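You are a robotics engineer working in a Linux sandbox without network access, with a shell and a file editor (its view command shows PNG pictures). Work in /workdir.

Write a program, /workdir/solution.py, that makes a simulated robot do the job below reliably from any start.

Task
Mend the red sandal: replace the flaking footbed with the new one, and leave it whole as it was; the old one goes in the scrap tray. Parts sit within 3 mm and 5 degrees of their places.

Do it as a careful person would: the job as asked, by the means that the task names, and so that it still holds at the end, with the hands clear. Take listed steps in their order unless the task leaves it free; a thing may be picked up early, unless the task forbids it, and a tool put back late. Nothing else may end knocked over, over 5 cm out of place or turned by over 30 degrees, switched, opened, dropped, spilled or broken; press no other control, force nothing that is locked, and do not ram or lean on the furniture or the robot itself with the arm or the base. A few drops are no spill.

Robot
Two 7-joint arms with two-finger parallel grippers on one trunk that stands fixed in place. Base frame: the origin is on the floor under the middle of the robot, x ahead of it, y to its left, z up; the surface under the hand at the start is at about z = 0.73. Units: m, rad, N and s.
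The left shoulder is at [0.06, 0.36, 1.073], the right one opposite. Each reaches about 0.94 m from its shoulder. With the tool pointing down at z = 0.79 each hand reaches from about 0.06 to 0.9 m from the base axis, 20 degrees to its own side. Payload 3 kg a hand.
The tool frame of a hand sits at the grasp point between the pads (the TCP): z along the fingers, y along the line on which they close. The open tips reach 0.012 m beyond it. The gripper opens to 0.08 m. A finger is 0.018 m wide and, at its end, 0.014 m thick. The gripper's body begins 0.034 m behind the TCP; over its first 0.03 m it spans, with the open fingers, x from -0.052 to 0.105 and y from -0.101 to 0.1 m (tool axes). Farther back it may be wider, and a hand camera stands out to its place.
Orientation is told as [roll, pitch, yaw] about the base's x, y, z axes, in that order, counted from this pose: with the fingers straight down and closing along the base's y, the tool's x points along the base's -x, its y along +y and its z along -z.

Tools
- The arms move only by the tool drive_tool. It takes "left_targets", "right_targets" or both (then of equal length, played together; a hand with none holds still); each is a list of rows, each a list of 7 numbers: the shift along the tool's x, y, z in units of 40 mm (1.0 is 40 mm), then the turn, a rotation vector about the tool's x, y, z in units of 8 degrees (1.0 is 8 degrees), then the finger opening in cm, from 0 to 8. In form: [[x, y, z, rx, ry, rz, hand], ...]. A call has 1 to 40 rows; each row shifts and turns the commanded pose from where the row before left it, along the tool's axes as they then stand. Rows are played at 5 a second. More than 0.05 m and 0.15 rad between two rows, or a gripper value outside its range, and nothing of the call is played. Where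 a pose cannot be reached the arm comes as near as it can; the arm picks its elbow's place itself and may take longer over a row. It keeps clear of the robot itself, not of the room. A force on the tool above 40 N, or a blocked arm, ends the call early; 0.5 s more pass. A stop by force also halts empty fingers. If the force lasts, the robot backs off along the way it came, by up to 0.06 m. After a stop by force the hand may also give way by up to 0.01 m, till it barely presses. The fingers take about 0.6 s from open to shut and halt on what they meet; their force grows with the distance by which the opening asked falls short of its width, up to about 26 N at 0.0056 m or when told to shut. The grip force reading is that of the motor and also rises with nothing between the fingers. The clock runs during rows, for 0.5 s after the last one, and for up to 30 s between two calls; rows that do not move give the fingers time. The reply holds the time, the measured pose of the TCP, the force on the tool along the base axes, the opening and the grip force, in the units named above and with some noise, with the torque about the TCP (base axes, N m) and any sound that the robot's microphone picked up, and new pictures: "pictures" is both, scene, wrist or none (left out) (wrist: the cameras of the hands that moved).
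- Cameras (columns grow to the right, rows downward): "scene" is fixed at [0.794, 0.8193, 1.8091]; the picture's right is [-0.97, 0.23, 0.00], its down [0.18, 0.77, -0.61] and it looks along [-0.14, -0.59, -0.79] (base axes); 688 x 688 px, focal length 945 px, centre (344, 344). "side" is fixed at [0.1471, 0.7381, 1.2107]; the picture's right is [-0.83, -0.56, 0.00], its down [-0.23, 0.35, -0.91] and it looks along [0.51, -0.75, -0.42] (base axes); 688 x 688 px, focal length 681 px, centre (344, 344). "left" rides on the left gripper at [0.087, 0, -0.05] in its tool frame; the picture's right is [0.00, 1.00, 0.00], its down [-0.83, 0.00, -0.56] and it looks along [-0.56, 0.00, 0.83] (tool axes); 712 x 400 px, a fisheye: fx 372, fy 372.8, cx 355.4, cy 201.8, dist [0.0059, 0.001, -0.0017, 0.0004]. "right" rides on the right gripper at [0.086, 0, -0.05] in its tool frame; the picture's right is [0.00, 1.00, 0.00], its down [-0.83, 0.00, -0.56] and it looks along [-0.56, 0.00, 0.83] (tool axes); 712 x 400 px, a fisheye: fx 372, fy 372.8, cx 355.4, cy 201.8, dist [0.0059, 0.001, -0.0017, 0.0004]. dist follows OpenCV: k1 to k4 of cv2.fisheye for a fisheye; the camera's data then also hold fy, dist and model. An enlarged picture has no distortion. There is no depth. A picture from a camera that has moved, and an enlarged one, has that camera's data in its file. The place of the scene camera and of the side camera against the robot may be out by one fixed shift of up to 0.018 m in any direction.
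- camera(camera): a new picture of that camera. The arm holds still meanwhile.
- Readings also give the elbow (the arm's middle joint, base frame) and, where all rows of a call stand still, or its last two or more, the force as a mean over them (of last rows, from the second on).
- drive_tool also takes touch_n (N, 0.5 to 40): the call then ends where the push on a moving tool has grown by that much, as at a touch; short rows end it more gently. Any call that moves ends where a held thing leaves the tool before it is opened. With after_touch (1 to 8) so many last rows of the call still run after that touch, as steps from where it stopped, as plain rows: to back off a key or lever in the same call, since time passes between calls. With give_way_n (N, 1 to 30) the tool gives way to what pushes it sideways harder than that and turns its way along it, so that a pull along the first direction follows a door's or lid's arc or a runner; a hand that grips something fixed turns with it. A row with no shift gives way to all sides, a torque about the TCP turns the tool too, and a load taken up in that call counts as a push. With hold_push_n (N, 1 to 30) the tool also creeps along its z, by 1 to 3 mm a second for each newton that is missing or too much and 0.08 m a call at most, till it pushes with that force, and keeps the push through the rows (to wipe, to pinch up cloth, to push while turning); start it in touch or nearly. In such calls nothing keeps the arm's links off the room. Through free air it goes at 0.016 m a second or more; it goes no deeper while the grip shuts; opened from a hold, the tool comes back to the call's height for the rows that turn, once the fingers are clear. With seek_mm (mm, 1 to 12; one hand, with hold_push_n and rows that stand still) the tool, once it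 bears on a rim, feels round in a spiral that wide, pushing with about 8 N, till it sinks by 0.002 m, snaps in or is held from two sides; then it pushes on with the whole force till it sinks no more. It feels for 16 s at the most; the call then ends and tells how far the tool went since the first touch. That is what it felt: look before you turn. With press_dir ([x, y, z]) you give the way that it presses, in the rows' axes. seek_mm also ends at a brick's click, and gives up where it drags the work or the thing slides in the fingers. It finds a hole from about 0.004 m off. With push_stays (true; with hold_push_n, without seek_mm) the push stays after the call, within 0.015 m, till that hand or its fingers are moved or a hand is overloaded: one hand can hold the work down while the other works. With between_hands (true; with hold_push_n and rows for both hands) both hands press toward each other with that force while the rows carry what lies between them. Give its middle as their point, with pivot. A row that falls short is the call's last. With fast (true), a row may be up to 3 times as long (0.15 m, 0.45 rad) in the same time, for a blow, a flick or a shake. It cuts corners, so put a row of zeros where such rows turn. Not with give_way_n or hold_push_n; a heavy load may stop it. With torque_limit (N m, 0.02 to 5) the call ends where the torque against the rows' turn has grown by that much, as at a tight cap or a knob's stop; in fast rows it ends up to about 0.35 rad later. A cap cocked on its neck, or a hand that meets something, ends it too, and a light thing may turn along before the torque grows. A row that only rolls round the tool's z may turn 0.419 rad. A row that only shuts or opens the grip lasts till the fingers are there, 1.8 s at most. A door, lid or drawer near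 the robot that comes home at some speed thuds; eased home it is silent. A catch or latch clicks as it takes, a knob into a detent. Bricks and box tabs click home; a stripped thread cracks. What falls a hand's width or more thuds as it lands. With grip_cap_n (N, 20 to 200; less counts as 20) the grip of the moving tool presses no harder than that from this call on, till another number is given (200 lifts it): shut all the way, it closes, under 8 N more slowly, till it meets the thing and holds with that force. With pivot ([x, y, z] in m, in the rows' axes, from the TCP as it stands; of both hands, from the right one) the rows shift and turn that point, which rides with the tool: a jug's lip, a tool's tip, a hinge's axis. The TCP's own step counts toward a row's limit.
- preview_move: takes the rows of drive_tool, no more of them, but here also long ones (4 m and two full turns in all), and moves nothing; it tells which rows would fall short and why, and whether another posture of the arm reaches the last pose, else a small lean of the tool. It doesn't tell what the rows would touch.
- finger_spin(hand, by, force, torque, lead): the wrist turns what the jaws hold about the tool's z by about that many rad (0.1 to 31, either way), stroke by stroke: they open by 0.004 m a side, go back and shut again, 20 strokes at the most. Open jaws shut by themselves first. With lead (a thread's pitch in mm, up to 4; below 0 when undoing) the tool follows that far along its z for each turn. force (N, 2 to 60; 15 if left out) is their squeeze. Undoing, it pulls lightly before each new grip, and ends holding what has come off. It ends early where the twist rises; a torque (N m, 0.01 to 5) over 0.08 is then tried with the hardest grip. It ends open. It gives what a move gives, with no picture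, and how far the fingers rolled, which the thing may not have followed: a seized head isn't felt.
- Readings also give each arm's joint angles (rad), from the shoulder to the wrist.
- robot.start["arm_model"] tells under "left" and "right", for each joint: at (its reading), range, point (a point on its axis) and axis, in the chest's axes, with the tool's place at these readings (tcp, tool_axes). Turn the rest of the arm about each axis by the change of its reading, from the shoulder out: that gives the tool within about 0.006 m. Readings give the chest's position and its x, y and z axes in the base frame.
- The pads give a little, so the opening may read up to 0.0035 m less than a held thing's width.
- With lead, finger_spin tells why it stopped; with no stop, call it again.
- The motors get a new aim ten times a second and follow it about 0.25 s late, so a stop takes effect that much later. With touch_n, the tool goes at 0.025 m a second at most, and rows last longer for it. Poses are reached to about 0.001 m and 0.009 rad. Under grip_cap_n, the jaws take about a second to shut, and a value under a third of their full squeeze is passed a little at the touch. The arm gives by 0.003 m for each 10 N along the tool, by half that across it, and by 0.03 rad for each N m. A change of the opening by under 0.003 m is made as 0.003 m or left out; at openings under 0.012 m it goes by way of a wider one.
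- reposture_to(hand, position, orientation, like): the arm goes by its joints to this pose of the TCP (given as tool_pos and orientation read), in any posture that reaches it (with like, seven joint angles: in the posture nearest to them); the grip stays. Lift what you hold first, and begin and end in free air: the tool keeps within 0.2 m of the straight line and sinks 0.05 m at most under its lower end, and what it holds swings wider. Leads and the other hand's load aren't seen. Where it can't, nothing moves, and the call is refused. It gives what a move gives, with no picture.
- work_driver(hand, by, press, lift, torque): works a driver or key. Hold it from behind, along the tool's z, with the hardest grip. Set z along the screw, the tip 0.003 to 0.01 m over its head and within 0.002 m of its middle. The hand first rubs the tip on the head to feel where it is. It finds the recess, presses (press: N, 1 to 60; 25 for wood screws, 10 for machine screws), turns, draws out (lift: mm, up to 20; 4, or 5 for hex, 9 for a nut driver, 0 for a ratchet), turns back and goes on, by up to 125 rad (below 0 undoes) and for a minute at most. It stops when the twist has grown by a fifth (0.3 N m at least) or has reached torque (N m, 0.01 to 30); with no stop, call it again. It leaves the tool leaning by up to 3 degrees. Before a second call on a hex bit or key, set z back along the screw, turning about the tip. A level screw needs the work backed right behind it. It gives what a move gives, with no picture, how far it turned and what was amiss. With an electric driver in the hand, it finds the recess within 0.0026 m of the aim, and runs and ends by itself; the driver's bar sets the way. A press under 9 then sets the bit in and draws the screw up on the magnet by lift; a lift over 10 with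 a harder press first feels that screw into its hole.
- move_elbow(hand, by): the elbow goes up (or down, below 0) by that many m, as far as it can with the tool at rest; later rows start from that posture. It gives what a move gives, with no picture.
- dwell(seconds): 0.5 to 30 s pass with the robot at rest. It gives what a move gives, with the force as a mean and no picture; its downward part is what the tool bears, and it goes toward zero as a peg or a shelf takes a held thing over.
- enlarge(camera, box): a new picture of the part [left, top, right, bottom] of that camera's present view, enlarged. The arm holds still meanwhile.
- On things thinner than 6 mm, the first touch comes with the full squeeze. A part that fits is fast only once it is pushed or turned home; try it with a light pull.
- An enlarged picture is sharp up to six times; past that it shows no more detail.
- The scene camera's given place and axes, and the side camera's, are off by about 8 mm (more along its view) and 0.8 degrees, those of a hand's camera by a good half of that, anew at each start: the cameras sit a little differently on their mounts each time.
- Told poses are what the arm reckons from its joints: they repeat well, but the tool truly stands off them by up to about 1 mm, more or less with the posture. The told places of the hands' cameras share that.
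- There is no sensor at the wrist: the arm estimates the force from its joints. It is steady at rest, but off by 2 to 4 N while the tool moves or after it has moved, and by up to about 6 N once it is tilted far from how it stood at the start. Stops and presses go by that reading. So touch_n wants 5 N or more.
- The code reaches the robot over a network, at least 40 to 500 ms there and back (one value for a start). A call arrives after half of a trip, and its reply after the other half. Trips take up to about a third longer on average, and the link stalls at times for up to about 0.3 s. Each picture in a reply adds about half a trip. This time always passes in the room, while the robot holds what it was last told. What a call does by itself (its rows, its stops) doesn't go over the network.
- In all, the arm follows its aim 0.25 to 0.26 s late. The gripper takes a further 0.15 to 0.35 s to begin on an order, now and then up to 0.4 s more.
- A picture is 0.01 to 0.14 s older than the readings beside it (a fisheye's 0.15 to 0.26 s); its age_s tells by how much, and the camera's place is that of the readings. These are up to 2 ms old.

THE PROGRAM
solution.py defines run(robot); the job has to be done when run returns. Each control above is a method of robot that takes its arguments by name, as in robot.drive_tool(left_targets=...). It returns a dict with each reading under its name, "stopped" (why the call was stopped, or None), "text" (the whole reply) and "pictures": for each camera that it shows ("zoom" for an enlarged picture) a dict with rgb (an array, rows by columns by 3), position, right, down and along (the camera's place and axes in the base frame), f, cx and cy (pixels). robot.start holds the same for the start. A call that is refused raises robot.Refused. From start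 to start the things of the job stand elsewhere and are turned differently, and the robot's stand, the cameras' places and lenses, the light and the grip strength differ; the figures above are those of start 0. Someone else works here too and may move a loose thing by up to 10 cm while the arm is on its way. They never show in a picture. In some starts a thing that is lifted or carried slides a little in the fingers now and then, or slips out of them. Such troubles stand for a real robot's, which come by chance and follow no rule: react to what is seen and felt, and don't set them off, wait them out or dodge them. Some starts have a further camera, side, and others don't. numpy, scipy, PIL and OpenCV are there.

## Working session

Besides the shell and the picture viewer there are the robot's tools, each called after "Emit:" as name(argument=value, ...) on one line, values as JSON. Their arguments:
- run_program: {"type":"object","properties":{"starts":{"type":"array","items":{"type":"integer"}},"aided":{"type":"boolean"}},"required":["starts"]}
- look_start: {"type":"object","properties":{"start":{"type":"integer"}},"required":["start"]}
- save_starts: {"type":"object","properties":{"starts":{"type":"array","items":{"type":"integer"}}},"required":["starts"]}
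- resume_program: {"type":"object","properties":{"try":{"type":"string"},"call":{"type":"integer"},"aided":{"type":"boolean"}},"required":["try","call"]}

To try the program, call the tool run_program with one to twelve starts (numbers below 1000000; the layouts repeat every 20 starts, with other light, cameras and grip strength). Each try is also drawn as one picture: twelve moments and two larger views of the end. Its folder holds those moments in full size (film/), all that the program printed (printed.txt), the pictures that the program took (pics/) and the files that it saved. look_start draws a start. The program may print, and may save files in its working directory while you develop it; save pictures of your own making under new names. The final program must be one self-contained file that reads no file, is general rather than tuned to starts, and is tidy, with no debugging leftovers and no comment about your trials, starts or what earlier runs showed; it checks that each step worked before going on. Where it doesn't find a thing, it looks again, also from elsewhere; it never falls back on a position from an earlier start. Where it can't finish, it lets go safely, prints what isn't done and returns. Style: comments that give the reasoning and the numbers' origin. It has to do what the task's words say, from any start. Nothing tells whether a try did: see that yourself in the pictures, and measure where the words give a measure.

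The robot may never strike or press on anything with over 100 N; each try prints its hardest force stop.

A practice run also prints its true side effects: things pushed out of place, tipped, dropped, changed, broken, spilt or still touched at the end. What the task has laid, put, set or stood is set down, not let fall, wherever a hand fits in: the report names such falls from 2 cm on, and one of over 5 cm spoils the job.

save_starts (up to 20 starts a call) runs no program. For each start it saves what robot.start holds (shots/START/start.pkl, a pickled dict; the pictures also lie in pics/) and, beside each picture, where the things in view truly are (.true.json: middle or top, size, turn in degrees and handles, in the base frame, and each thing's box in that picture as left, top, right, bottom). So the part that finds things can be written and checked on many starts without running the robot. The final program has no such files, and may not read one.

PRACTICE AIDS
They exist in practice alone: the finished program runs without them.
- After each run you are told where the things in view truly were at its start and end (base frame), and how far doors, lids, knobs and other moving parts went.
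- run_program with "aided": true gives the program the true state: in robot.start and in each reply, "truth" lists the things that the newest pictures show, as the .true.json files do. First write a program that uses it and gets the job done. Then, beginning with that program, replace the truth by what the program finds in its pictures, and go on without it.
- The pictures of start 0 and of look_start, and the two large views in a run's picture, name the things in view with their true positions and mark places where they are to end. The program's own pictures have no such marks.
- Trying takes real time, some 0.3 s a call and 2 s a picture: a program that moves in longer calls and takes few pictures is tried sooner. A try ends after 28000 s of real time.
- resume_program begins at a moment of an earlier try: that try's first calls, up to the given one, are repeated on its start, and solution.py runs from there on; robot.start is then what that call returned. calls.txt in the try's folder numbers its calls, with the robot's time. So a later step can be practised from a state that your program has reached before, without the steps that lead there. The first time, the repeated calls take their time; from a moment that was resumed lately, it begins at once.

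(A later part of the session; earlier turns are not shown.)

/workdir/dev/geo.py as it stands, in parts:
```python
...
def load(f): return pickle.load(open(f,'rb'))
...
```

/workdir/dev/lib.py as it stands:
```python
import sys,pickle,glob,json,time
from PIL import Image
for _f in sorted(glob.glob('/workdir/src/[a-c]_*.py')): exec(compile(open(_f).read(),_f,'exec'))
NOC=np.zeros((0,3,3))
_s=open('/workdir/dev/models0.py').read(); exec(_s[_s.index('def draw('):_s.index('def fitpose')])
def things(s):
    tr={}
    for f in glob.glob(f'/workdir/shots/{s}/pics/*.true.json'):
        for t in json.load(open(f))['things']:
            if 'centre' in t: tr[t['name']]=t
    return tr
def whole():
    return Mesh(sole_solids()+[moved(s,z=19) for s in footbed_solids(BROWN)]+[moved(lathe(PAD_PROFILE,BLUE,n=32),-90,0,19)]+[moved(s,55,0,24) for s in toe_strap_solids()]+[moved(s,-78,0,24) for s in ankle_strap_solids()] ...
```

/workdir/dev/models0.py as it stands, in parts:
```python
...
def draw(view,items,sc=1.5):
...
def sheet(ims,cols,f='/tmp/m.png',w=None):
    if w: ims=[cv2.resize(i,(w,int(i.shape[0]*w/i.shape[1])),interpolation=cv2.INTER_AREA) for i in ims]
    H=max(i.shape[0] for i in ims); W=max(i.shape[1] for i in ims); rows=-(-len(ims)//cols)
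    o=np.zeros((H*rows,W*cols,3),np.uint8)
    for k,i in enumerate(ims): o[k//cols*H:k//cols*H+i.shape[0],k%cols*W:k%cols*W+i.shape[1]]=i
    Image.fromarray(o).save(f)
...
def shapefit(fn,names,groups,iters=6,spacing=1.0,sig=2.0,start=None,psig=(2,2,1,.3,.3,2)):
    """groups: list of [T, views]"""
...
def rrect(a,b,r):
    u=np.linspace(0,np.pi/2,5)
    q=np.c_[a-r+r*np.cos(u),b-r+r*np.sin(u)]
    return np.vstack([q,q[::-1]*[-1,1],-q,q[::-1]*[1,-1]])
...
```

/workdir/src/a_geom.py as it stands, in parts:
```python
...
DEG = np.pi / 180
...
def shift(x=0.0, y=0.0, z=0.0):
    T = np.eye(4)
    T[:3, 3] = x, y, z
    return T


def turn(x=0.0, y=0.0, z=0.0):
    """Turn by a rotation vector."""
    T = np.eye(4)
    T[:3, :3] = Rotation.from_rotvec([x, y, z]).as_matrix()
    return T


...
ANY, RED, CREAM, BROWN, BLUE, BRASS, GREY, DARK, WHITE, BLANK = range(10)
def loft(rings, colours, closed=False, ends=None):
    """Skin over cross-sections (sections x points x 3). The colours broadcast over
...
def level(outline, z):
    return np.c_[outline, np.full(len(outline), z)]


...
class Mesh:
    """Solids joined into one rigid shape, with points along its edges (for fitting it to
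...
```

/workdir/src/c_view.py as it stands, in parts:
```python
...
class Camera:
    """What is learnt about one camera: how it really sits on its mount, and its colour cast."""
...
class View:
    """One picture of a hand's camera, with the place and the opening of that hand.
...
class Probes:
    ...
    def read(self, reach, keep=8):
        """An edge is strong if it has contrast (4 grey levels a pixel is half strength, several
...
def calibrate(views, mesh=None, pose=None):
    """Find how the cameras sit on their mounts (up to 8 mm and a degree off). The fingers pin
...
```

Emit:
run_program(starts=[0,1,2,3,4,5,6,7,8,9,10,11])

```text
start 0: the program ran to its end; ended at 11 s after 12 calls; force stops 0; side effects: none; picture: runs/010_start0/film.png
truly, at the start (base frame, m): red sandal sole middle [0.611, 0.072, 0.747], turned -92.0 degrees; new footbed middle [0.622, 0.34, 0.748], turned 0.0 degrees; heel pad middle [0.613, 0.162, 0.757], turned -92.0 degrees; toe strap middle [0.609, 0.017, 0.775], turned -92.0 degrees; ankle strap middle [0.613, 0.15, 0.786], turned -92.0 degrees; brass cap middle [0.551, 0.019, 0.763], turned -92.0 degrees; brass cap middle [0.667, 0.015, 0.763], turned -92.0 degrees; brass cap middle [0.563, 0.133, 0.763], turned -92.0 degrees; brass cap middle [0.661, 0.13, 0.763], turned -92.0 degrees; flaking footbed middle [0.611, 0.072, 0.751], turned -92.0 degrees; scrap tray top [0.584, -0.197, 0.734], turned -95.0 degrees; scrap tray middle [0.584, -0.197, 0.745], turned -95.0 degrees
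truly, at the end (base frame, m): red sandal sole middle [0.611, 0.072, 0.747], turned -92.0 degrees; new footbed middle [0.622, 0.34, 0.748], turned 0.0 degrees; heel pad middle [0.613, 0.162, 0.757], turned -92.0 degrees; toe strap middle [0.609, 0.017, 0.775], turned -92.0 degrees; ankle strap middle [0.613, 0.15, 0.786], turned -92.0 degrees; brass cap middle [0.551, 0.019, 0.763], turned -92.0 degrees; brass cap middle [0.667, 0.015, 0.763], turned -92.0 degrees; brass cap middle [0.563, 0.133, 0.763], turned -92.0 degrees; brass cap middle [0.661, 0.13, 0.763], turned -92.0 degrees; flaking footbed middle [0.611, 0.072, 0.751], turned -92.0 degrees; scrap tray top [0.584, -0.197, 0.734], turned -95.0 degrees; scrap tray middle [0.584, -0.197, 0.745], turned -95.0 degrees; leaflet middle [0.879, 0.112, 0.863], turned -88.0 degrees
True
[0.434 0.22  1.063] [-0.2  0.4  0.3]
True
[0.636 0.22  1.06 ] [ 0.3 -0.6 -1.2]
True
[ 0.434 -0.22   1.063] [0.2 0.1 0.1]
True
[ 0.636 -0.22   1.06 ] [-0.1  0.1 -0.3]

start 1: the program ran to its end; ended at 9 s after 12 calls; force stops 0; side effects: none; picture: runs/010_start1/film.png
truly, at the start (base frame, m): red sandal sole middle [0.614, -0.073, 0.747], turned -103.0 degrees; new footbed middle [0.672, 0.19, 0.748], turned 0.0 degrees; heel pad middle [0.634, 0.015, 0.757], turned -103.0 degrees; toe strap middle [0.602, -0.126, 0.775], turned -103.0 degrees; ankle strap middle [0.631, 0.003, 0.786], turned -103.0 degrees; brass cap middle [0.545, -0.113, 0.763], turned -103.0 degrees; brass cap middle [0.658, -0.139, 0.763], turned -103.0 degrees; brass cap middle [0.58, -0.003, 0.763], turned -103.0 degrees; brass cap middle [0.675, -0.025, 0.763], turned -103.0 degrees; flaking footbed middle [0.614,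 -0.073, 0.751], turned -103.0 degrees; scrap tray top [0.641, -0.385, 0.734], turned -103.0 degrees; scrap tray middle [0.641, -0.385, 0.745], turned -103.0 degrees
truly, at the end (base frame, m): red sandal sole middle [0.614, -0.073, 0.747], turned -103.0 degrees; new footbed middle [0.672, 0.19, 0.748], turned 0.0 degrees; heel pad middle [0.634, 0.015, 0.757], turned -103.0 degrees; toe strap middle [0.602, -0.126, 0.775], turned -103.0 degrees; ankle strap middle [0.631, 0.003, 0.786], turned -103.0 degrees; brass cap middle [0.545, -0.113, 0.763], turned -103.0 degrees; brass cap middle [0.658, -0.139, 0.763], turned -103.0 degrees; brass cap middle [0.58, -0.003, 0.763], turned -103.0 degrees; brass cap middle [0.675, -0.025, 0.763], turned -103.0 degrees; flaking footbed middle [0.614, -0.073, 0.751], turned -103.0 degrees; scrap tray top [0.641, -0.385, 0.734], turned -103.0 degrees; scrap tray middle [0.641, -0.385, 0.745], turned -103.0 degrees; leaflet middle [0.94, -0.093, 0.863], turned -91.0 degrees
True
[0.434 0.22  1.063] [-0.   0.2  0.1]
True
[0.636 0.22  1.06 ] [-0.2 -0.9 -0.7]
True
[ 0.434 -0.22   1.063] [-0.5 -0.4  0.5]
True
[ 0.636 -0.22   1.06 ] [ 0.3 -0.1 -1. ]

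start 2: the program ran to its end; ended at 11 s after 12 calls; force stops 0; side effects: none; picture: runs/010_start2/film.png
truly, at the start (base frame, m): red sandal sole middle [0.614, 0.106, 0.747], turned -121.0 degrees; new footbed middle [0.672, 0.34, 0.748], turned 0.0 degrees; heel pad middle [0.661, 0.184, 0.757], turned -121.0 degrees; toe strap middle [0.586, 0.059, 0.775], turned -121.0 degrees; ankle strap middle [0.654, 0.173, 0.786], turned -121.0 degrees; brass cap middle [0.536, 0.089, 0.763], turned -121.0 degrees; brass cap middle [0.636, 0.029, 0.763], turned -121.0 degrees; brass cap middle [0.603, 0.183, 0.763], turned -121.0 degrees; brass cap middle [0.687, 0.133, 0.763], turned -121.0 degrees; flaking footbed middle [0.614, 0.106, 0.751], turned -121.0 degrees; scrap tray top [0.581, -0.23, 0.734], turned -78.0 degrees; scrap tray middle [0.581, -0.23, 0.745], turned -78.0 degrees; leaflet middle [0.909, 0.026, 0.863], turned -94.0 degrees
truly, at the end (base frame, m): red sandal sole middle [0.614, 0.106, 0.747], turned -121.0 degrees; new footbed middle [0.672, 0.34, 0.748], turned 0.0 degrees; heel pad middle [0.661, 0.184, 0.757], turned -121.0 degrees; toe strap middle [0.586, 0.059, 0.775], turned -121.0 degrees; ankle strap middle [0.654, 0.173, 0.786], turned -121.0 degrees; brass cap middle [0.536, 0.089, 0.763], turned -121.0 degrees; brass cap middle [0.636, 0.029, 0.763], turned -121.0 degrees; brass cap middle [0.603, 0.183, 0.763], turned -121.0 degrees; brass cap middle [0.687, 0.133, 0.763], turned -121.0 degrees; flaking footbed middle [0.614, 0.106, 0.751], turned -121.0 degrees; scrap tray top [0.581, -0.23, 0.734], turned -78.0 degrees; scrap tray middle [0.581, -0.23, 0.745], turned -78.0 degrees; leaflet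 middle [0.909, 0.026, 0.863], turned -94.0 degrees
True
[0.434 0.22  1.063] [-0.2 -0.2 -0.3]
True
[0.636 0.22  1.06 ] [ 0.1 -0.1  0.2]
True
[ 0.434 -0.22   1.063] [-0.5  0.1  0.5]
True
[ 0.636 -0.22   1.06 ] [ 0.6  0.  -2.3]

start 3: the program ran to its end; ended at 11 s after 12 calls; force stops 0; side effects: none; picture: runs/010_start3/film.png
truly, at the start (base frame, m): red sandal sole middle [0.671, 0.091, 0.747], turned -90.0 degrees; new footbed middle [0.672, 0.34, 0.748], turned 0.0 degrees; heel pad middle [0.671, 0.182, 0.757], turned -90.0 degrees; toe strap middle [0.671, 0.037, 0.775], turned -90.0 degrees; ankle strap middle [0.671, 0.169, 0.786], turned -90.0 degrees; brass cap middle [0.613, 0.036, 0.763], turned -90.0 degrees; brass cap middle [0.729, 0.037, 0.763], turned -90.0 degrees; brass cap middle [0.622, 0.151, 0.763], turned -90.0 degrees; brass cap middle [0.72, 0.152, 0.763], turned -90.0 degrees; flaking footbed middle [0.671, 0.092, 0.751], turned -90.0 degrees; scrap tray top [0.665, -0.249, 0.734], turned -79.0 degrees; scrap tray middle [0.665, -0.249, 0.745], turned -79.0 degrees
truly, at the end (base frame, m): red sandal sole middle [0.671, 0.091, 0.747], turned -90.0 degrees; new footbed middle [0.672, 0.34, 0.748], turned 0.0 degrees; heel pad middle [0.671, 0.182, 0.757], turned -90.0 degrees; toe strap middle [0.671, 0.037, 0.775], turned -90.0 degrees; ankle strap middle [0.671, 0.169, 0.786], turned -90.0 degrees; brass cap middle [0.613, 0.036, 0.763], turned -90.0 degrees; brass cap middle [0.729, 0.037, 0.763], turned -90.0 degrees; brass cap middle [0.622, 0.151, 0.763], turned -90.0 degrees; brass cap middle [0.72, 0.152, 0.763], turned -90.0 degrees; flaking footbed middle [0.671, 0.092, 0.751], turned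 -90.0 degrees; scrap tray top [0.665, -0.249, 0.734], turned -79.0 degrees; scrap tray middle [0.665, -0.249, 0.745], turned -79.0 degrees; leaflet middle [0.936, 0.114, 0.863], turned -93.0 degrees
True
[0.434 0.22  1.063] [-0.2 -0.2  0.2]
True
[0.636 0.22  1.06 ] [ 0.8 -0.7 -0.5]
True
[ 0.434 -0.22   1.063] [-0.2  0.4  0.6]
True
[ 0.636 -0.22   1.06 ] [-0.1 -0.5 -1.9]

start 4: the program ran to its end; ended at 8 s after 12 calls; force stops 0; side effects: none; picture: runs/010_start4/film.png
truly, at the start (base frame, m): red sandal sole middle [0.548, -0.086, 0.747], turned -63.0 degrees; new footbed middle [0.622, 0.24, 0.748], turned 0.0 degrees; heel pad middle [0.507, -0.006, 0.757], turned -63.0 degrees; toe strap middle [0.573, -0.135, 0.775], turned -63.0 degrees; ankle strap middle [0.513, -0.016, 0.786], turned -63.0 degrees; brass cap middle [0.521, -0.161, 0.763], turned -63.0 degrees; brass cap middle [0.625, -0.108, 0.763], turned -63.0 degrees; brass cap middle [0.477, -0.054, 0.763], turned -63.0 degrees; brass cap middle [0.564, -0.01, 0.763], turned -63.0 degrees; flaking footbed middle [0.548, -0.086, 0.751], turned -63.0 degrees; scrap tray top [0.673, -0.357, 0.734], turned -87.0 degrees; leaflet middle [0.87, 0.044, 0.863], turned -89.0 degrees; scrap tray middle [0.673, -0.357, 0.745], turned -87.0 degrees
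truly, at the end (base frame, m): red sandal sole middle [0.548, -0.086, 0.747], turned -63.0 degrees; new footbed middle [0.622, 0.24, 0.748], turned 0.0 degrees; heel pad middle [0.507, -0.006, 0.757], turned -63.0 degrees; toe strap middle [0.573, -0.135, 0.775], turned -63.0 degrees; ankle strap middle [0.513, -0.016, 0.786], turned -63.0 degrees; brass cap middle [0.521, -0.161, 0.763], turned -63.0 degrees; brass cap middle [0.625, -0.108, 0.763], turned -63.0 degrees; brass cap middle [0.477, -0.054, 0.763], turned -63.0 degrees; brass cap middle [0.564, -0.01, 0.763], turned -63.0 degrees; flaking footbed middle [0.548, -0.086, 0.751], turned -63.0 degrees; scrap tray top [0.673, -0.357, 0.734], turned -87.0 degrees; scrap tray middle [0.673, -0.357, 0.745], turned -87.0 degrees; leaflet middle [0.87, 0.044, 0.863], turned -89.0 degrees
True
[0.434 0.22  1.063] [-0.1 -0.5 -0.3]
True
[0.636 0.22  1.06 ] [ 0.9  0.3 -0.4]
True
[ 0.434 -0.22   1.063] [-0.3  0.5  0.5]
True
[ 0.636 -0.22   1.06 ] [ 0.6 -1.  -0.9]

start 5: the program ran to its end; ended at 7 s after 12 calls; force stops 0; side effects: none; picture: runs/010_start5/film.png
truly, at the start (base frame, m): red sandal sole middle [0.688, -0.039, 0.747], turned -55.0 degrees; new footbed middle [0.822, 0.29, 0.748], turned 0.0 degrees; heel pad middle [0.636, 0.035, 0.757], turned -55.0 degrees; toe strap middle [0.719, -0.084, 0.775], turned -55.0 degrees; ankle strap middle [0.643, 0.025, 0.786], turned -55.0 degrees; brass cap middle [0.671, -0.117, 0.763], turned -55.0 degrees; brass cap middle [0.767, -0.051, 0.763], turned -55.0 degrees; brass cap middle [0.613, -0.017, 0.763], turned -55.0 degrees; brass cap middle [0.694, 0.039, 0.763], turned -55.0 degrees; flaking footbed middle [0.688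, -0.039, 0.751], turned -55.0 degrees; scrap tray top [0.813, -0.316, 0.734], turned -97.0 degrees; scrap tray middle [0.813, -0.316, 0.745], turned -97.0 degrees
truly, at the end (base frame, m): red sandal sole middle [0.688, -0.039, 0.747], turned -55.0 degrees; new footbed middle [0.822, 0.29, 0.748], turned 0.0 degrees; heel pad middle [0.636, 0.035, 0.757], turned -55.0 degrees; toe strap middle [0.719, -0.084, 0.775], turned -55.0 degrees; ankle strap middle [0.643, 0.025, 0.786], turned -55.0 degrees; brass cap middle [0.671, -0.117, 0.763], turned -55.0 degrees; brass cap middle [0.767, -0.051, 0.763], turned -55.0 degrees; brass cap middle [0.613, -0.017, 0.763], turned -55.0 degrees; brass cap middle [0.694, 0.039, 0.763], turned -55.0 degrees; flaking footbed middle [0.688, -0.039, 0.751], turned -55.0 degrees; scrap tray top [0.813, -0.316, 0.734], turned -97.0 degrees; scrap tray middle [0.813, -0.316, 0.745], turned -97.0 degrees
True
[0.434 0.22  1.063] [ 0.1 -0.4  0.7]
True
[0.636 0.22  1.06 ] [ 0.   0.6 -1.8]
True
[ 0.434 -0.22   1.063] [0.5 0.2 0.3]
True
[ 0.636 -0.22   1.06 ] [-0.4 -1.4 -1.2]

start 6: the program ran to its end; ended at 8 s after 12 calls; force stops 0; side effects: none; picture: runs/010_start6/film.png
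truly, at the start (base frame, m): red sandal sole middle [0.502, 0.025, 0.747], turned -95.0 degrees; new footbed middle [0.622, 0.34, 0.748], turned 0.0 degrees; heel pad middle [0.51, 0.114, 0.757], turned -95.0 degrees; toe strap middle [0.498, -0.03, 0.775], turned -95.0 degrees; ankle strap middle [0.509, 0.102, 0.786], turned -95.0 degrees; brass cap middle [0.44, -0.025, 0.763], turned -95.0 degrees; brass cap middle [0.556, -0.035, 0.763], turned -95.0 degrees; brass cap middle [0.459, 0.089, 0.763], turned -95.0 degrees; brass cap middle [0.556, 0.08, 0.763], turned -95.0 degrees; flaking footbed middle [0.502, 0.025, 0.751], turned -95.0 degrees; scrap tray top [0.613, -0.249, 0.734], turned -101.0 degrees; scrap tray middle [0.613, -0.249, 0.745], turned -101.0 degrees; leaflet middle [0.875, 0.112, 0.863], turned -85.0 degrees
truly, at the end (base frame, m): red sandal sole middle [0.502, 0.025, 0.747], turned -95.0 degrees; new footbed middle [0.622, 0.34, 0.748], turned 0.0 degrees; heel pad middle [0.51, 0.114, 0.757], turned -95.0 degrees; toe strap middle [0.498, -0.03, 0.775], turned -95.0 degrees; ankle strap middle [0.509, 0.102, 0.786], turned -95.0 degrees; brass cap middle [0.44, -0.025, 0.763], turned -95.0 degrees; brass cap middle [0.556, -0.035, 0.763], turned -95.0 degrees; brass cap middle [0.459, 0.089, 0.763], turned -95.0 degrees; brass cap middle [0.556, 0.08, 0.763], turned -95.0 degrees; flaking footbed middle [0.502, 0.025, 0.751], turned -95.0 degrees; scrap tray top [0.613, -0.249, 0.734], turned -101.0 degrees; scrap tray middle [0.613, -0.249, 0.745], turned -101.0 degrees; leaflet middle [0.875, 0.112, 0.863], turned -85.0 degrees
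True
[0.434 0.22  1.063] [0.9 0.2 0.1]
True
[0.636 0.22  1.06 ] [-0.3 -0.2  0. ]
True
[ 0.434 -0.22   1.063] [0.3 0.1 0.1]
True
[ 0.636 -0.22   1.06 ] [-0.3  0.2 -1.4]

start 7: the program ran to its end; ended at 7 s after 12 calls; force stops 0; side effects: none; picture: runs/010_start7/film.png
truly, at the start (base frame, m): red sandal sole middle [0.545, -0.096, 0.747], turned -127.0 degrees; new footbed middle [0.622, 0.19, 0.748], turned 0.0 degrees; heel pad middle [0.599, -0.024, 0.757], turned -127.0 degrees; toe strap middle [0.511, -0.14, 0.775], turned -127.0 degrees; ankle strap middle [0.592, -0.034, 0.786], turned -127.0 degrees; brass cap middle [0.465, -0.105, 0.763], turned -127.0 degrees; brass cap middle [0.558, -0.175, 0.763], turned -127.0 degrees; brass cap middle [0.542, -0.019, 0.763], turned -127.0 degrees; brass cap middle [0.62, -0.078, 0.763], turned -127.0 degrees; flaking footbed middle [0.545, -0.096, 0.751], turned -127.0 degrees; scrap tray top [0.564, -0.371, 0.734], turned -86.0 degrees; scrap tray middle [0.564, -0.371, 0.745], turned -86.0 degrees
truly, at the end (base frame, m): red sandal sole middle [0.545, -0.096, 0.747], turned -127.0 degrees; new footbed middle [0.622, 0.19, 0.748], turned 0.0 degrees; heel pad middle [0.599, -0.024, 0.757], turned -127.0 degrees; toe strap middle [0.511, -0.14, 0.775], turned -127.0 degrees; ankle strap middle [0.592, -0.034, 0.786], turned -127.0 degrees; brass cap middle [0.465, -0.105, 0.763], turned -127.0 degrees; brass cap middle [0.558, -0.175, 0.763], turned -127.0 degrees; brass cap middle [0.542, -0.019, 0.763], turned -127.0 degrees; brass cap middle [0.62, -0.078, 0.763], turned -127.0 degrees; flaking footbed middle [0.545, -0.096, 0.751], turned -127.0 degrees; scrap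 tray top [0.564, -0.371, 0.734], turned -86.0 degrees; scrap tray middle [0.564, -0.371, 0.745], turned -86.0 degrees; leaflet middle [0.891, -0.076, 0.863], turned -90.0 degrees
True
[0.434 0.22  1.063] [0.1 0.3 0.2]
True
[0.636 0.22  1.06 ] [ 0.  -0.7 -1.2]
True
[ 0.434 -0.22   1.063] [-0.3  0.  -0. ]
True
[ 0.636 -0.22   1.06 ] [ 0.2 -0.4 -0.4]

start 8: the program ran to its end; ended at 9 s after 12 calls; force stops 0; side effects: none; picture: runs/010_start8/film.png
truly, at the start (base frame, m): red sandal sole middle [0.443, 0.11, 0.747], turned -47.0 degrees; new footbed middle [0.622, 0.34, 0.748], turned 0.0 degrees; heel pad middle [0.381, 0.175, 0.757], turned -47.0 degrees; toe strap middle [0.481, 0.07, 0.775], turned -47.0 degrees; ankle strap middle [0.39, 0.167, 0.786], turned -47.0 degrees; brass cap middle [0.439, 0.03, 0.763], turned -47.0 degrees; brass cap middle [0.523, 0.11, 0.763], turned -47.0 degrees; brass cap middle [0.366, 0.12, 0.763], turned -47.0 degrees; brass cap middle [0.438, 0.187, 0.763], turned -47.0 degrees; flaking footbed middle [0.443, 0.11, 0.751], turned -47.0 degrees; scrap tray top [0.535, -0.226, 0.734], turned -73.0 degrees; scrap tray middle [0.535, -0.226, 0.745], turned -73.0 degrees
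truly, at the end (base frame, m): red sandal sole middle [0.443, 0.11, 0.747], turned -47.0 degrees; new footbed middle [0.622, 0.34, 0.748], turned 0.0 degrees; heel pad middle [0.381, 0.175, 0.757], turned -47.0 degrees; toe strap middle [0.481, 0.07, 0.775], turned -47.0 degrees; ankle strap middle [0.39, 0.167, 0.786], turned -47.0 degrees; brass cap middle [0.439, 0.03, 0.763], turned -47.0 degrees; brass cap middle [0.523, 0.11, 0.763], turned -47.0 degrees; brass cap middle [0.366, 0.12, 0.763], turned -47.0 degrees; brass cap middle [0.438, 0.187, 0.763], turned -47.0 degrees; flaking footbed middle [0.443, 0.11, 0.751], turned -47.0 degrees; scrap tray top [0.535, -0.226, 0.734], turned -73.0 degrees; scrap tray middle [0.535, -0.226, 0.745], turned -73.0 degrees; leaflet middle [0.889, 0.199, 0.863], turned -93.0 degrees
True
[0.434 0.22  1.063] [ 0.1  0.4 -0. ]
True
[0.636 0.22  1.06 ] [ 0.1 -1.1 -1.4]
True
[ 0.434 -0.22   1.063] [ 0.2 -0.6  0.4]
True
[ 0.636 -0.22   1.06 ] [0.  0.7 0. ]

start 9: the program ran to its end; ended at 10 s after 12 calls; force stops 0; side effects: none; picture: runs/010_start9/film.png
truly, at the start (base frame, m): red sandal sole middle [0.554, 0.012, 0.747], turned -55.0 degrees; new footbed middle [0.672, 0.24, 0.748], turned 0.0 degrees; heel pad middle [0.502, 0.086, 0.757], turned -55.0 degrees; toe strap middle [0.586, -0.032, 0.775], turned -55.0 degrees; ankle strap middle [0.509, 0.076, 0.786], turned -55.0 degrees; brass cap middle [0.538, -0.066, 0.763], turned -55.0 degrees; brass cap middle [0.633, 0.001, 0.763], turned -55.0 degrees; brass cap middle [0.479, 0.033, 0.763], turned -55.0 degrees; brass cap middle [0.559, 0.09, 0.763], turned -55.0 degrees; flaking footbed middle [0.554, 0.012, 0.751], turned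 -55.0 degrees; scrap tray top [0.614, -0.335, 0.734], turned -103.0 degrees; scrap tray middle [0.614, -0.335, 0.745], turned -103.0 degrees; leaflet middle [0.931, 0.035, 0.863], turned -92.0 degrees
truly, at the end (base frame, m): red sandal sole middle [0.554, 0.012, 0.747], turned -55.0 degrees; new footbed middle [0.672, 0.24, 0.748], turned 0.0 degrees; heel pad middle [0.502, 0.086, 0.757], turned -55.0 degrees; toe strap middle [0.586, -0.032, 0.775], turned -55.0 degrees; ankle strap middle [0.509, 0.076, 0.786], turned -55.0 degrees; brass cap middle [0.538, -0.066, 0.763], turned -55.0 degrees; brass cap middle [0.633, 0.001, 0.763], turned -55.0 degrees; brass cap middle [0.479, 0.033, 0.763], turned -55.0 degrees; brass cap middle [0.559, 0.09, 0.763], turned -55.0 degrees; flaking footbed middle [0.554, 0.012, 0.751], turned -55.0 degrees; scrap tray top [0.614, -0.335, 0.734], turned -103.0 degrees; scrap tray middle [0.614, -0.335, 0.745], turned -103.0 degrees; leaflet middle [0.931, 0.035, 0.863], turned -92.0 degrees
True
[0.434 0.22  1.063] [-0.1  0.1 -0. ]
True
[0.636 0.22  1.06 ] [ 0.6  0.  -0.2]
True
[ 0.434 -0.22   1.063] [-0.1  0.3 -0.1]
True
[ 0.636 -0.22   1.06 ] [ 0.4 -0.4 -0.1]

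start 10: the program ran to its end; ended at 9 s after 12 calls; force stops 0; side effects: none; picture: runs/010_start10/film.png
truly, at the start (base frame, m): red sandal sole middle [0.505, 0.047, 0.747], turned -112.0 degrees; new footbed middle [0.622, 0.34, 0.748], turned 0.0 degrees; heel pad middle [0.539, 0.13, 0.757], turned -112.0 degrees; toe strap middle [0.485, -0.004, 0.775], turned -112.0 degrees; ankle strap middle [0.534, 0.119, 0.786], turned -112.0 degrees; brass cap middle [0.431, 0.018, 0.763], turned -112.0 degrees; brass cap middle [0.539, -0.026, 0.763], turned -112.0 degrees; brass cap middle [0.482, 0.121, 0.763], turned -112.0 degrees; brass cap middle [0.573, 0.084, 0.763], turned -112.0 degrees; flaking footbed middle [0.505, 0.047, 0.751], turned -112.0 degrees; scrap tray top [0.618, -0.223, 0.734], turned -95.0 degrees; scrap tray middle [0.618, -0.223, 0.745], turned -95.0 degrees; leaflet middle [0.878, 0.132, 0.863], turned -90.0 degrees
truly, at the end (base frame, m): red sandal sole middle [0.505, 0.047, 0.747], turned -112.0 degrees; new footbed middle [0.622, 0.34, 0.748], turned 0.0 degrees; heel pad middle [0.539, 0.13, 0.757], turned -112.0 degrees; toe strap middle [0.485, -0.004, 0.775], turned -112.0 degrees; ankle strap middle [0.534, 0.119, 0.786], turned -112.0 degrees; brass cap middle [0.431, 0.018, 0.763], turned -112.0 degrees; brass cap middle [0.539, -0.026, 0.763], turned -112.0 degrees; brass cap middle [0.482, 0.121, 0.763], turned -112.0 degrees; brass cap middle [0.573, 0.084, 0.763], turned -112.0 degrees; flaking footbed middle [0.505, 0.047, 0.751], turned -112.0 degrees; scrap tray top [0.618, -0.223, 0.734], turned -95.0 degrees; scrap tray middle [0.618, -0.223, 0.745], turned -95.0 degrees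; leaflet middle [0.878, 0.132, 0.863], turned -90.0 degrees
True
[0.434 0.22  1.063] [-0.4 -0.2  0.2]
True
[0.636 0.22  1.06 ] [ 0.   0.  -0.8]
True
[ 0.434 -0.22   1.063] [-0.   0.4  0.4]
True
[ 0.636 -0.22   1.06 ] [ 0.  -1.3 -1.2]

start 11: the program ran to its end; ended at 10 s after 12 calls; force stops 0; side effects: none; picture: runs/010_start11/film.png
truly, at the start (base frame, m): red sandal sole middle [0.474, -0.029, 0.747], turned -140.0 degrees; new footbed middle [0.622, 0.29, 0.748], turned 0.0 degrees; heel pad middle [0.543, 0.029, 0.757], turned -140.0 degrees; toe strap middle [0.432, -0.064, 0.775], turned -140.0 degrees; ankle strap middle [0.534, 0.022, 0.786], turned -140.0 degrees; brass cap middle [0.395, -0.019, 0.763], turned -140.0 degrees; brass cap middle [0.469, -0.108, 0.763], turned -140.0 degrees; brass cap middle [0.489, 0.048, 0.763], turned -140.0 degrees; brass cap middle [0.552, -0.027, 0.763], turned -140.0 degrees; flaking footbed middle [0.474, -0.028, 0.751], turned -140.0 degrees; scrap tray top [0.58, -0.314, 0.734], turned -89.0 degrees; scrap tray middle [0.58, -0.314, 0.745], turned -89.0 degrees; leaflet middle [0.874, 0.085, 0.863], turned -93.0 degrees
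truly, at the end (base frame, m): red sandal sole middle [0.474, -0.029, 0.747], turned -140.0 degrees; new footbed middle [0.622, 0.29, 0.748], turned 0.0 degrees; heel pad middle [0.543, 0.029, 0.757], turned -140.0 degrees; toe strap middle [0.432, -0.064, 0.775], turned -140.0 degrees; ankle strap middle [0.534, 0.022, 0.786], turned -140.0 degrees; brass cap middle [0.395, -0.019, 0.763], turned -140.0 degrees; brass cap middle [0.469, -0.108, 0.763], turned -140.0 degrees; brass cap middle [0.489, 0.048, 0.763], turned -140.0 degrees; brass cap middle [0.552, -0.027, 0.763], turned -140.0 degrees; flaking footbed middle [0.474, -0.028, 0.751], turned -140.0 degrees; scrap tray top [0.58, -0.314, 0.734], turned -89.0 degrees; scrap tray middle [0.58, -0.314, 0.745], turned -89.0 degrees; leaflet middle [0.874, 0.085, 0.863], turned -93.0 degrees
True
[0.434 0.22  1.063] [-0.4 -0.7  0.1]
True
[0.636 0.22  1.06 ] [ 0.4  0.1 -0.7]
True
[ 0.434 -0.22   1.063] [ 0.2 -0.5 -0.3]
True
[ 0.636 -0.22   1.06 ] [ 0.   0.6 -0.2]
```

```bash
cd /workdir; cat >> dev/lib.py <<'E'
def survey(s):
    cams={'left':Camera(),'right':Camera()}
    return [View(c,cams[n],T[:3,3],g) for n,c,T,g in pickle.load(open(f'/workdir/runs/010_start{s}/survey.pkl','rb'))]
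E
cat > /tmp/a.py <<'E'
exec(open('/workdir/dev/lib.py').read())
ims=[]
for s in (0,5,8):
    ims+=[v.rgb.astype(np.uint8) for v in survey(s)]
sheet(ims,4,w=480)
E
python3 /tmp/a.py
```

```text
(no output)
```

View /tmp/m.png

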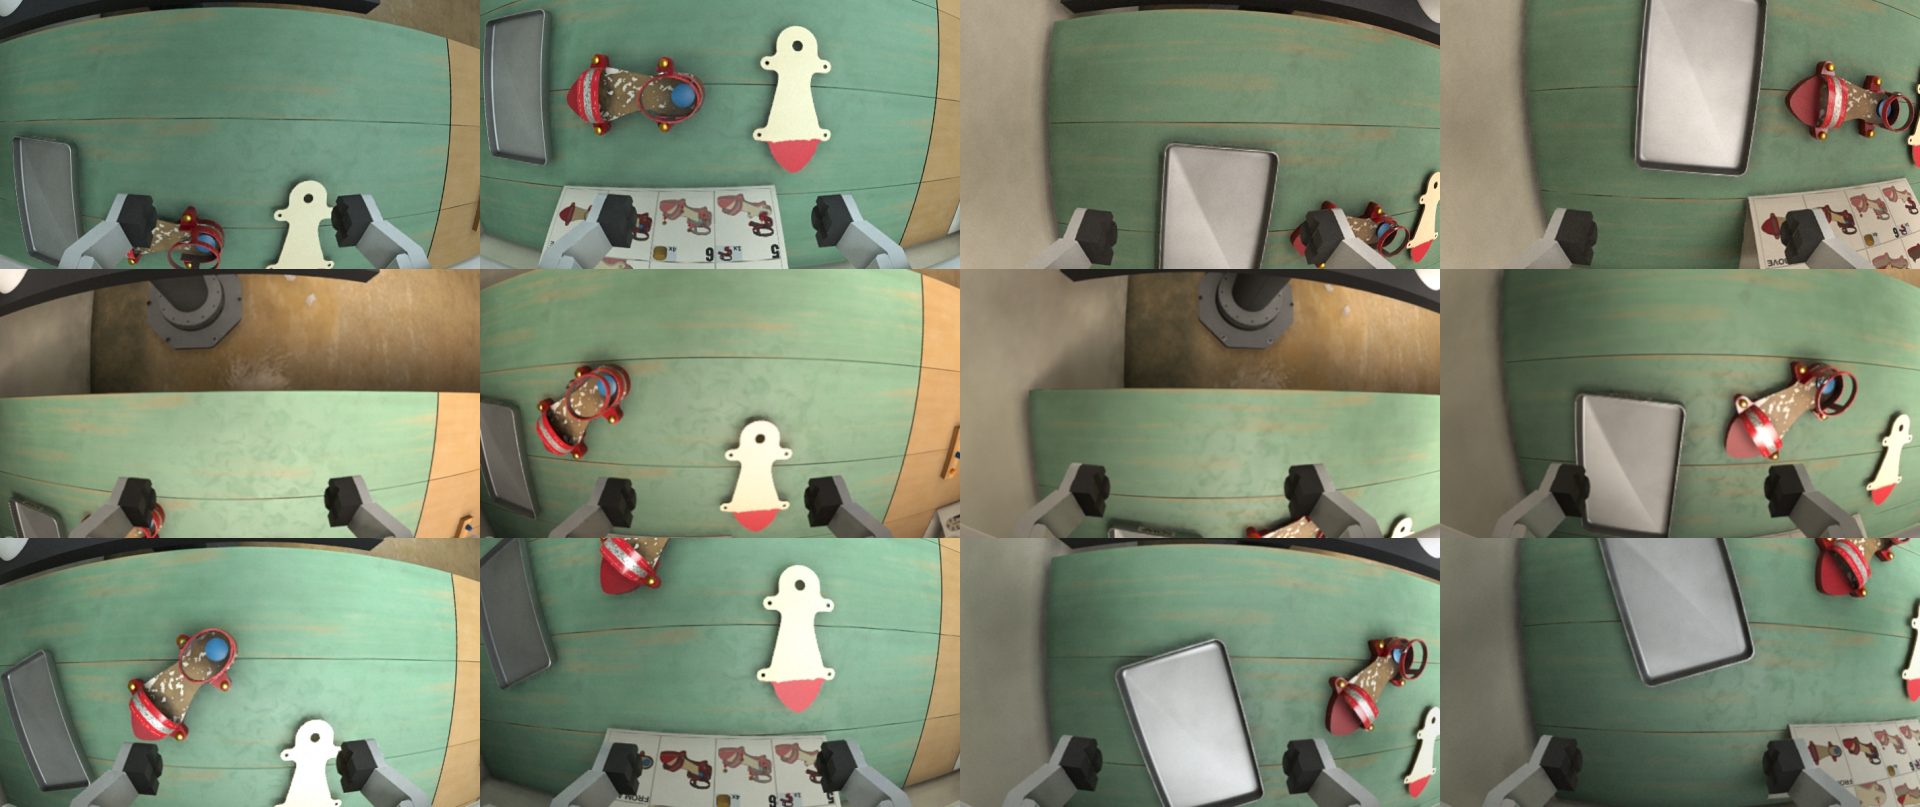

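```bash
cd /workdir; cat > /tmp/a.py <<'E'
exec(open('/workdir/dev/models0.py').read())
exec(open('/workdir/dev/lib.py').read())
groups=[]
for s in (0,1,2,6,8,10):
    vs=survey(s); calibrate(vs[:2]); calibrate(vs[2:]); t=things(s)['scrap tray']
    groups.append([shift(*t['centre'][:2],0.73)@turn(z=(t['yaw']+90)*DEG),vs[2:]+vs[:2]]); print(t['centre'],t['yaw']+90,t['size'])
def tray(a=150,b=92.5,r=14,h=30,sl=6,w=3,fl=4,sl2=6):
    return [loft([level(rrect(a-d,b-d,max(r-d,1)),z) for d,z in [(sl,0),(0,h),(w,h),(w+sl2,fl)]],GREY)]
par=shapefit(tray,['a','b','r','sl'],groups,spacing=4,psig=(2,2,1,.2,.2,1),sig=3)
m=Mesh(tray(**par),4)
ims=[draw(groups[0][1][1],[(m,groups[0][0])],3)[:900,600:1600],draw(groups[0][1][3],[(m,groups[0][0])],3)[:900,:600],draw(groups[4][1][0],[(m,groups[4][0])],3)[300:,600:1600]]
sheet(ims,3)
E
python3 /tmp/a.py; python3 -c "
from PIL import Image
im=Image.open('/tmp/m.png'); im.resize((im.width*6//10,im.height*6//10)).save('/tmp/m.png')"
```

```text
[0.584, -0.197, 0.745] -5.0 [0.185, 0.3, 0.03]
[0.641, -0.385, 0.745] -13.0 [0.185, 0.3, 0.03]
[0.581, -0.23, 0.745] 12.0 [0.185, 0.3, 0.03]
[0.613, -0.249, 0.745] -11.0 [0.185, 0.3, 0.03]
[0.535, -0.226, 0.745] 17.0 [0.185, 0.3, 0.03]
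[0.618, -0.223, 0.745] -5.0 [0.185, 0.3, 0.03]
support 0.49 a=148.17, b=92.30, r=14.42, sl=2.81
   [ 584.72 -198.23  731.41] [-0.2   0.2  -4.49]
   [ 639.78 -384.9   729.28] [  1.27  -2.03 -11.92]
   [ 580.16 -230.45  732.2 ] [ 1.02 -0.14 11.69]
   [ 613.74 -249.63  729.5 ] [  0.54  -0.21 -10.47]
   [ 539.31 -226.47  721.41] [ 0.68 -0.75 17.01]
   [ 618.32 -223.42  728.91] [-0.12 -0.34 -4.5 ]
```

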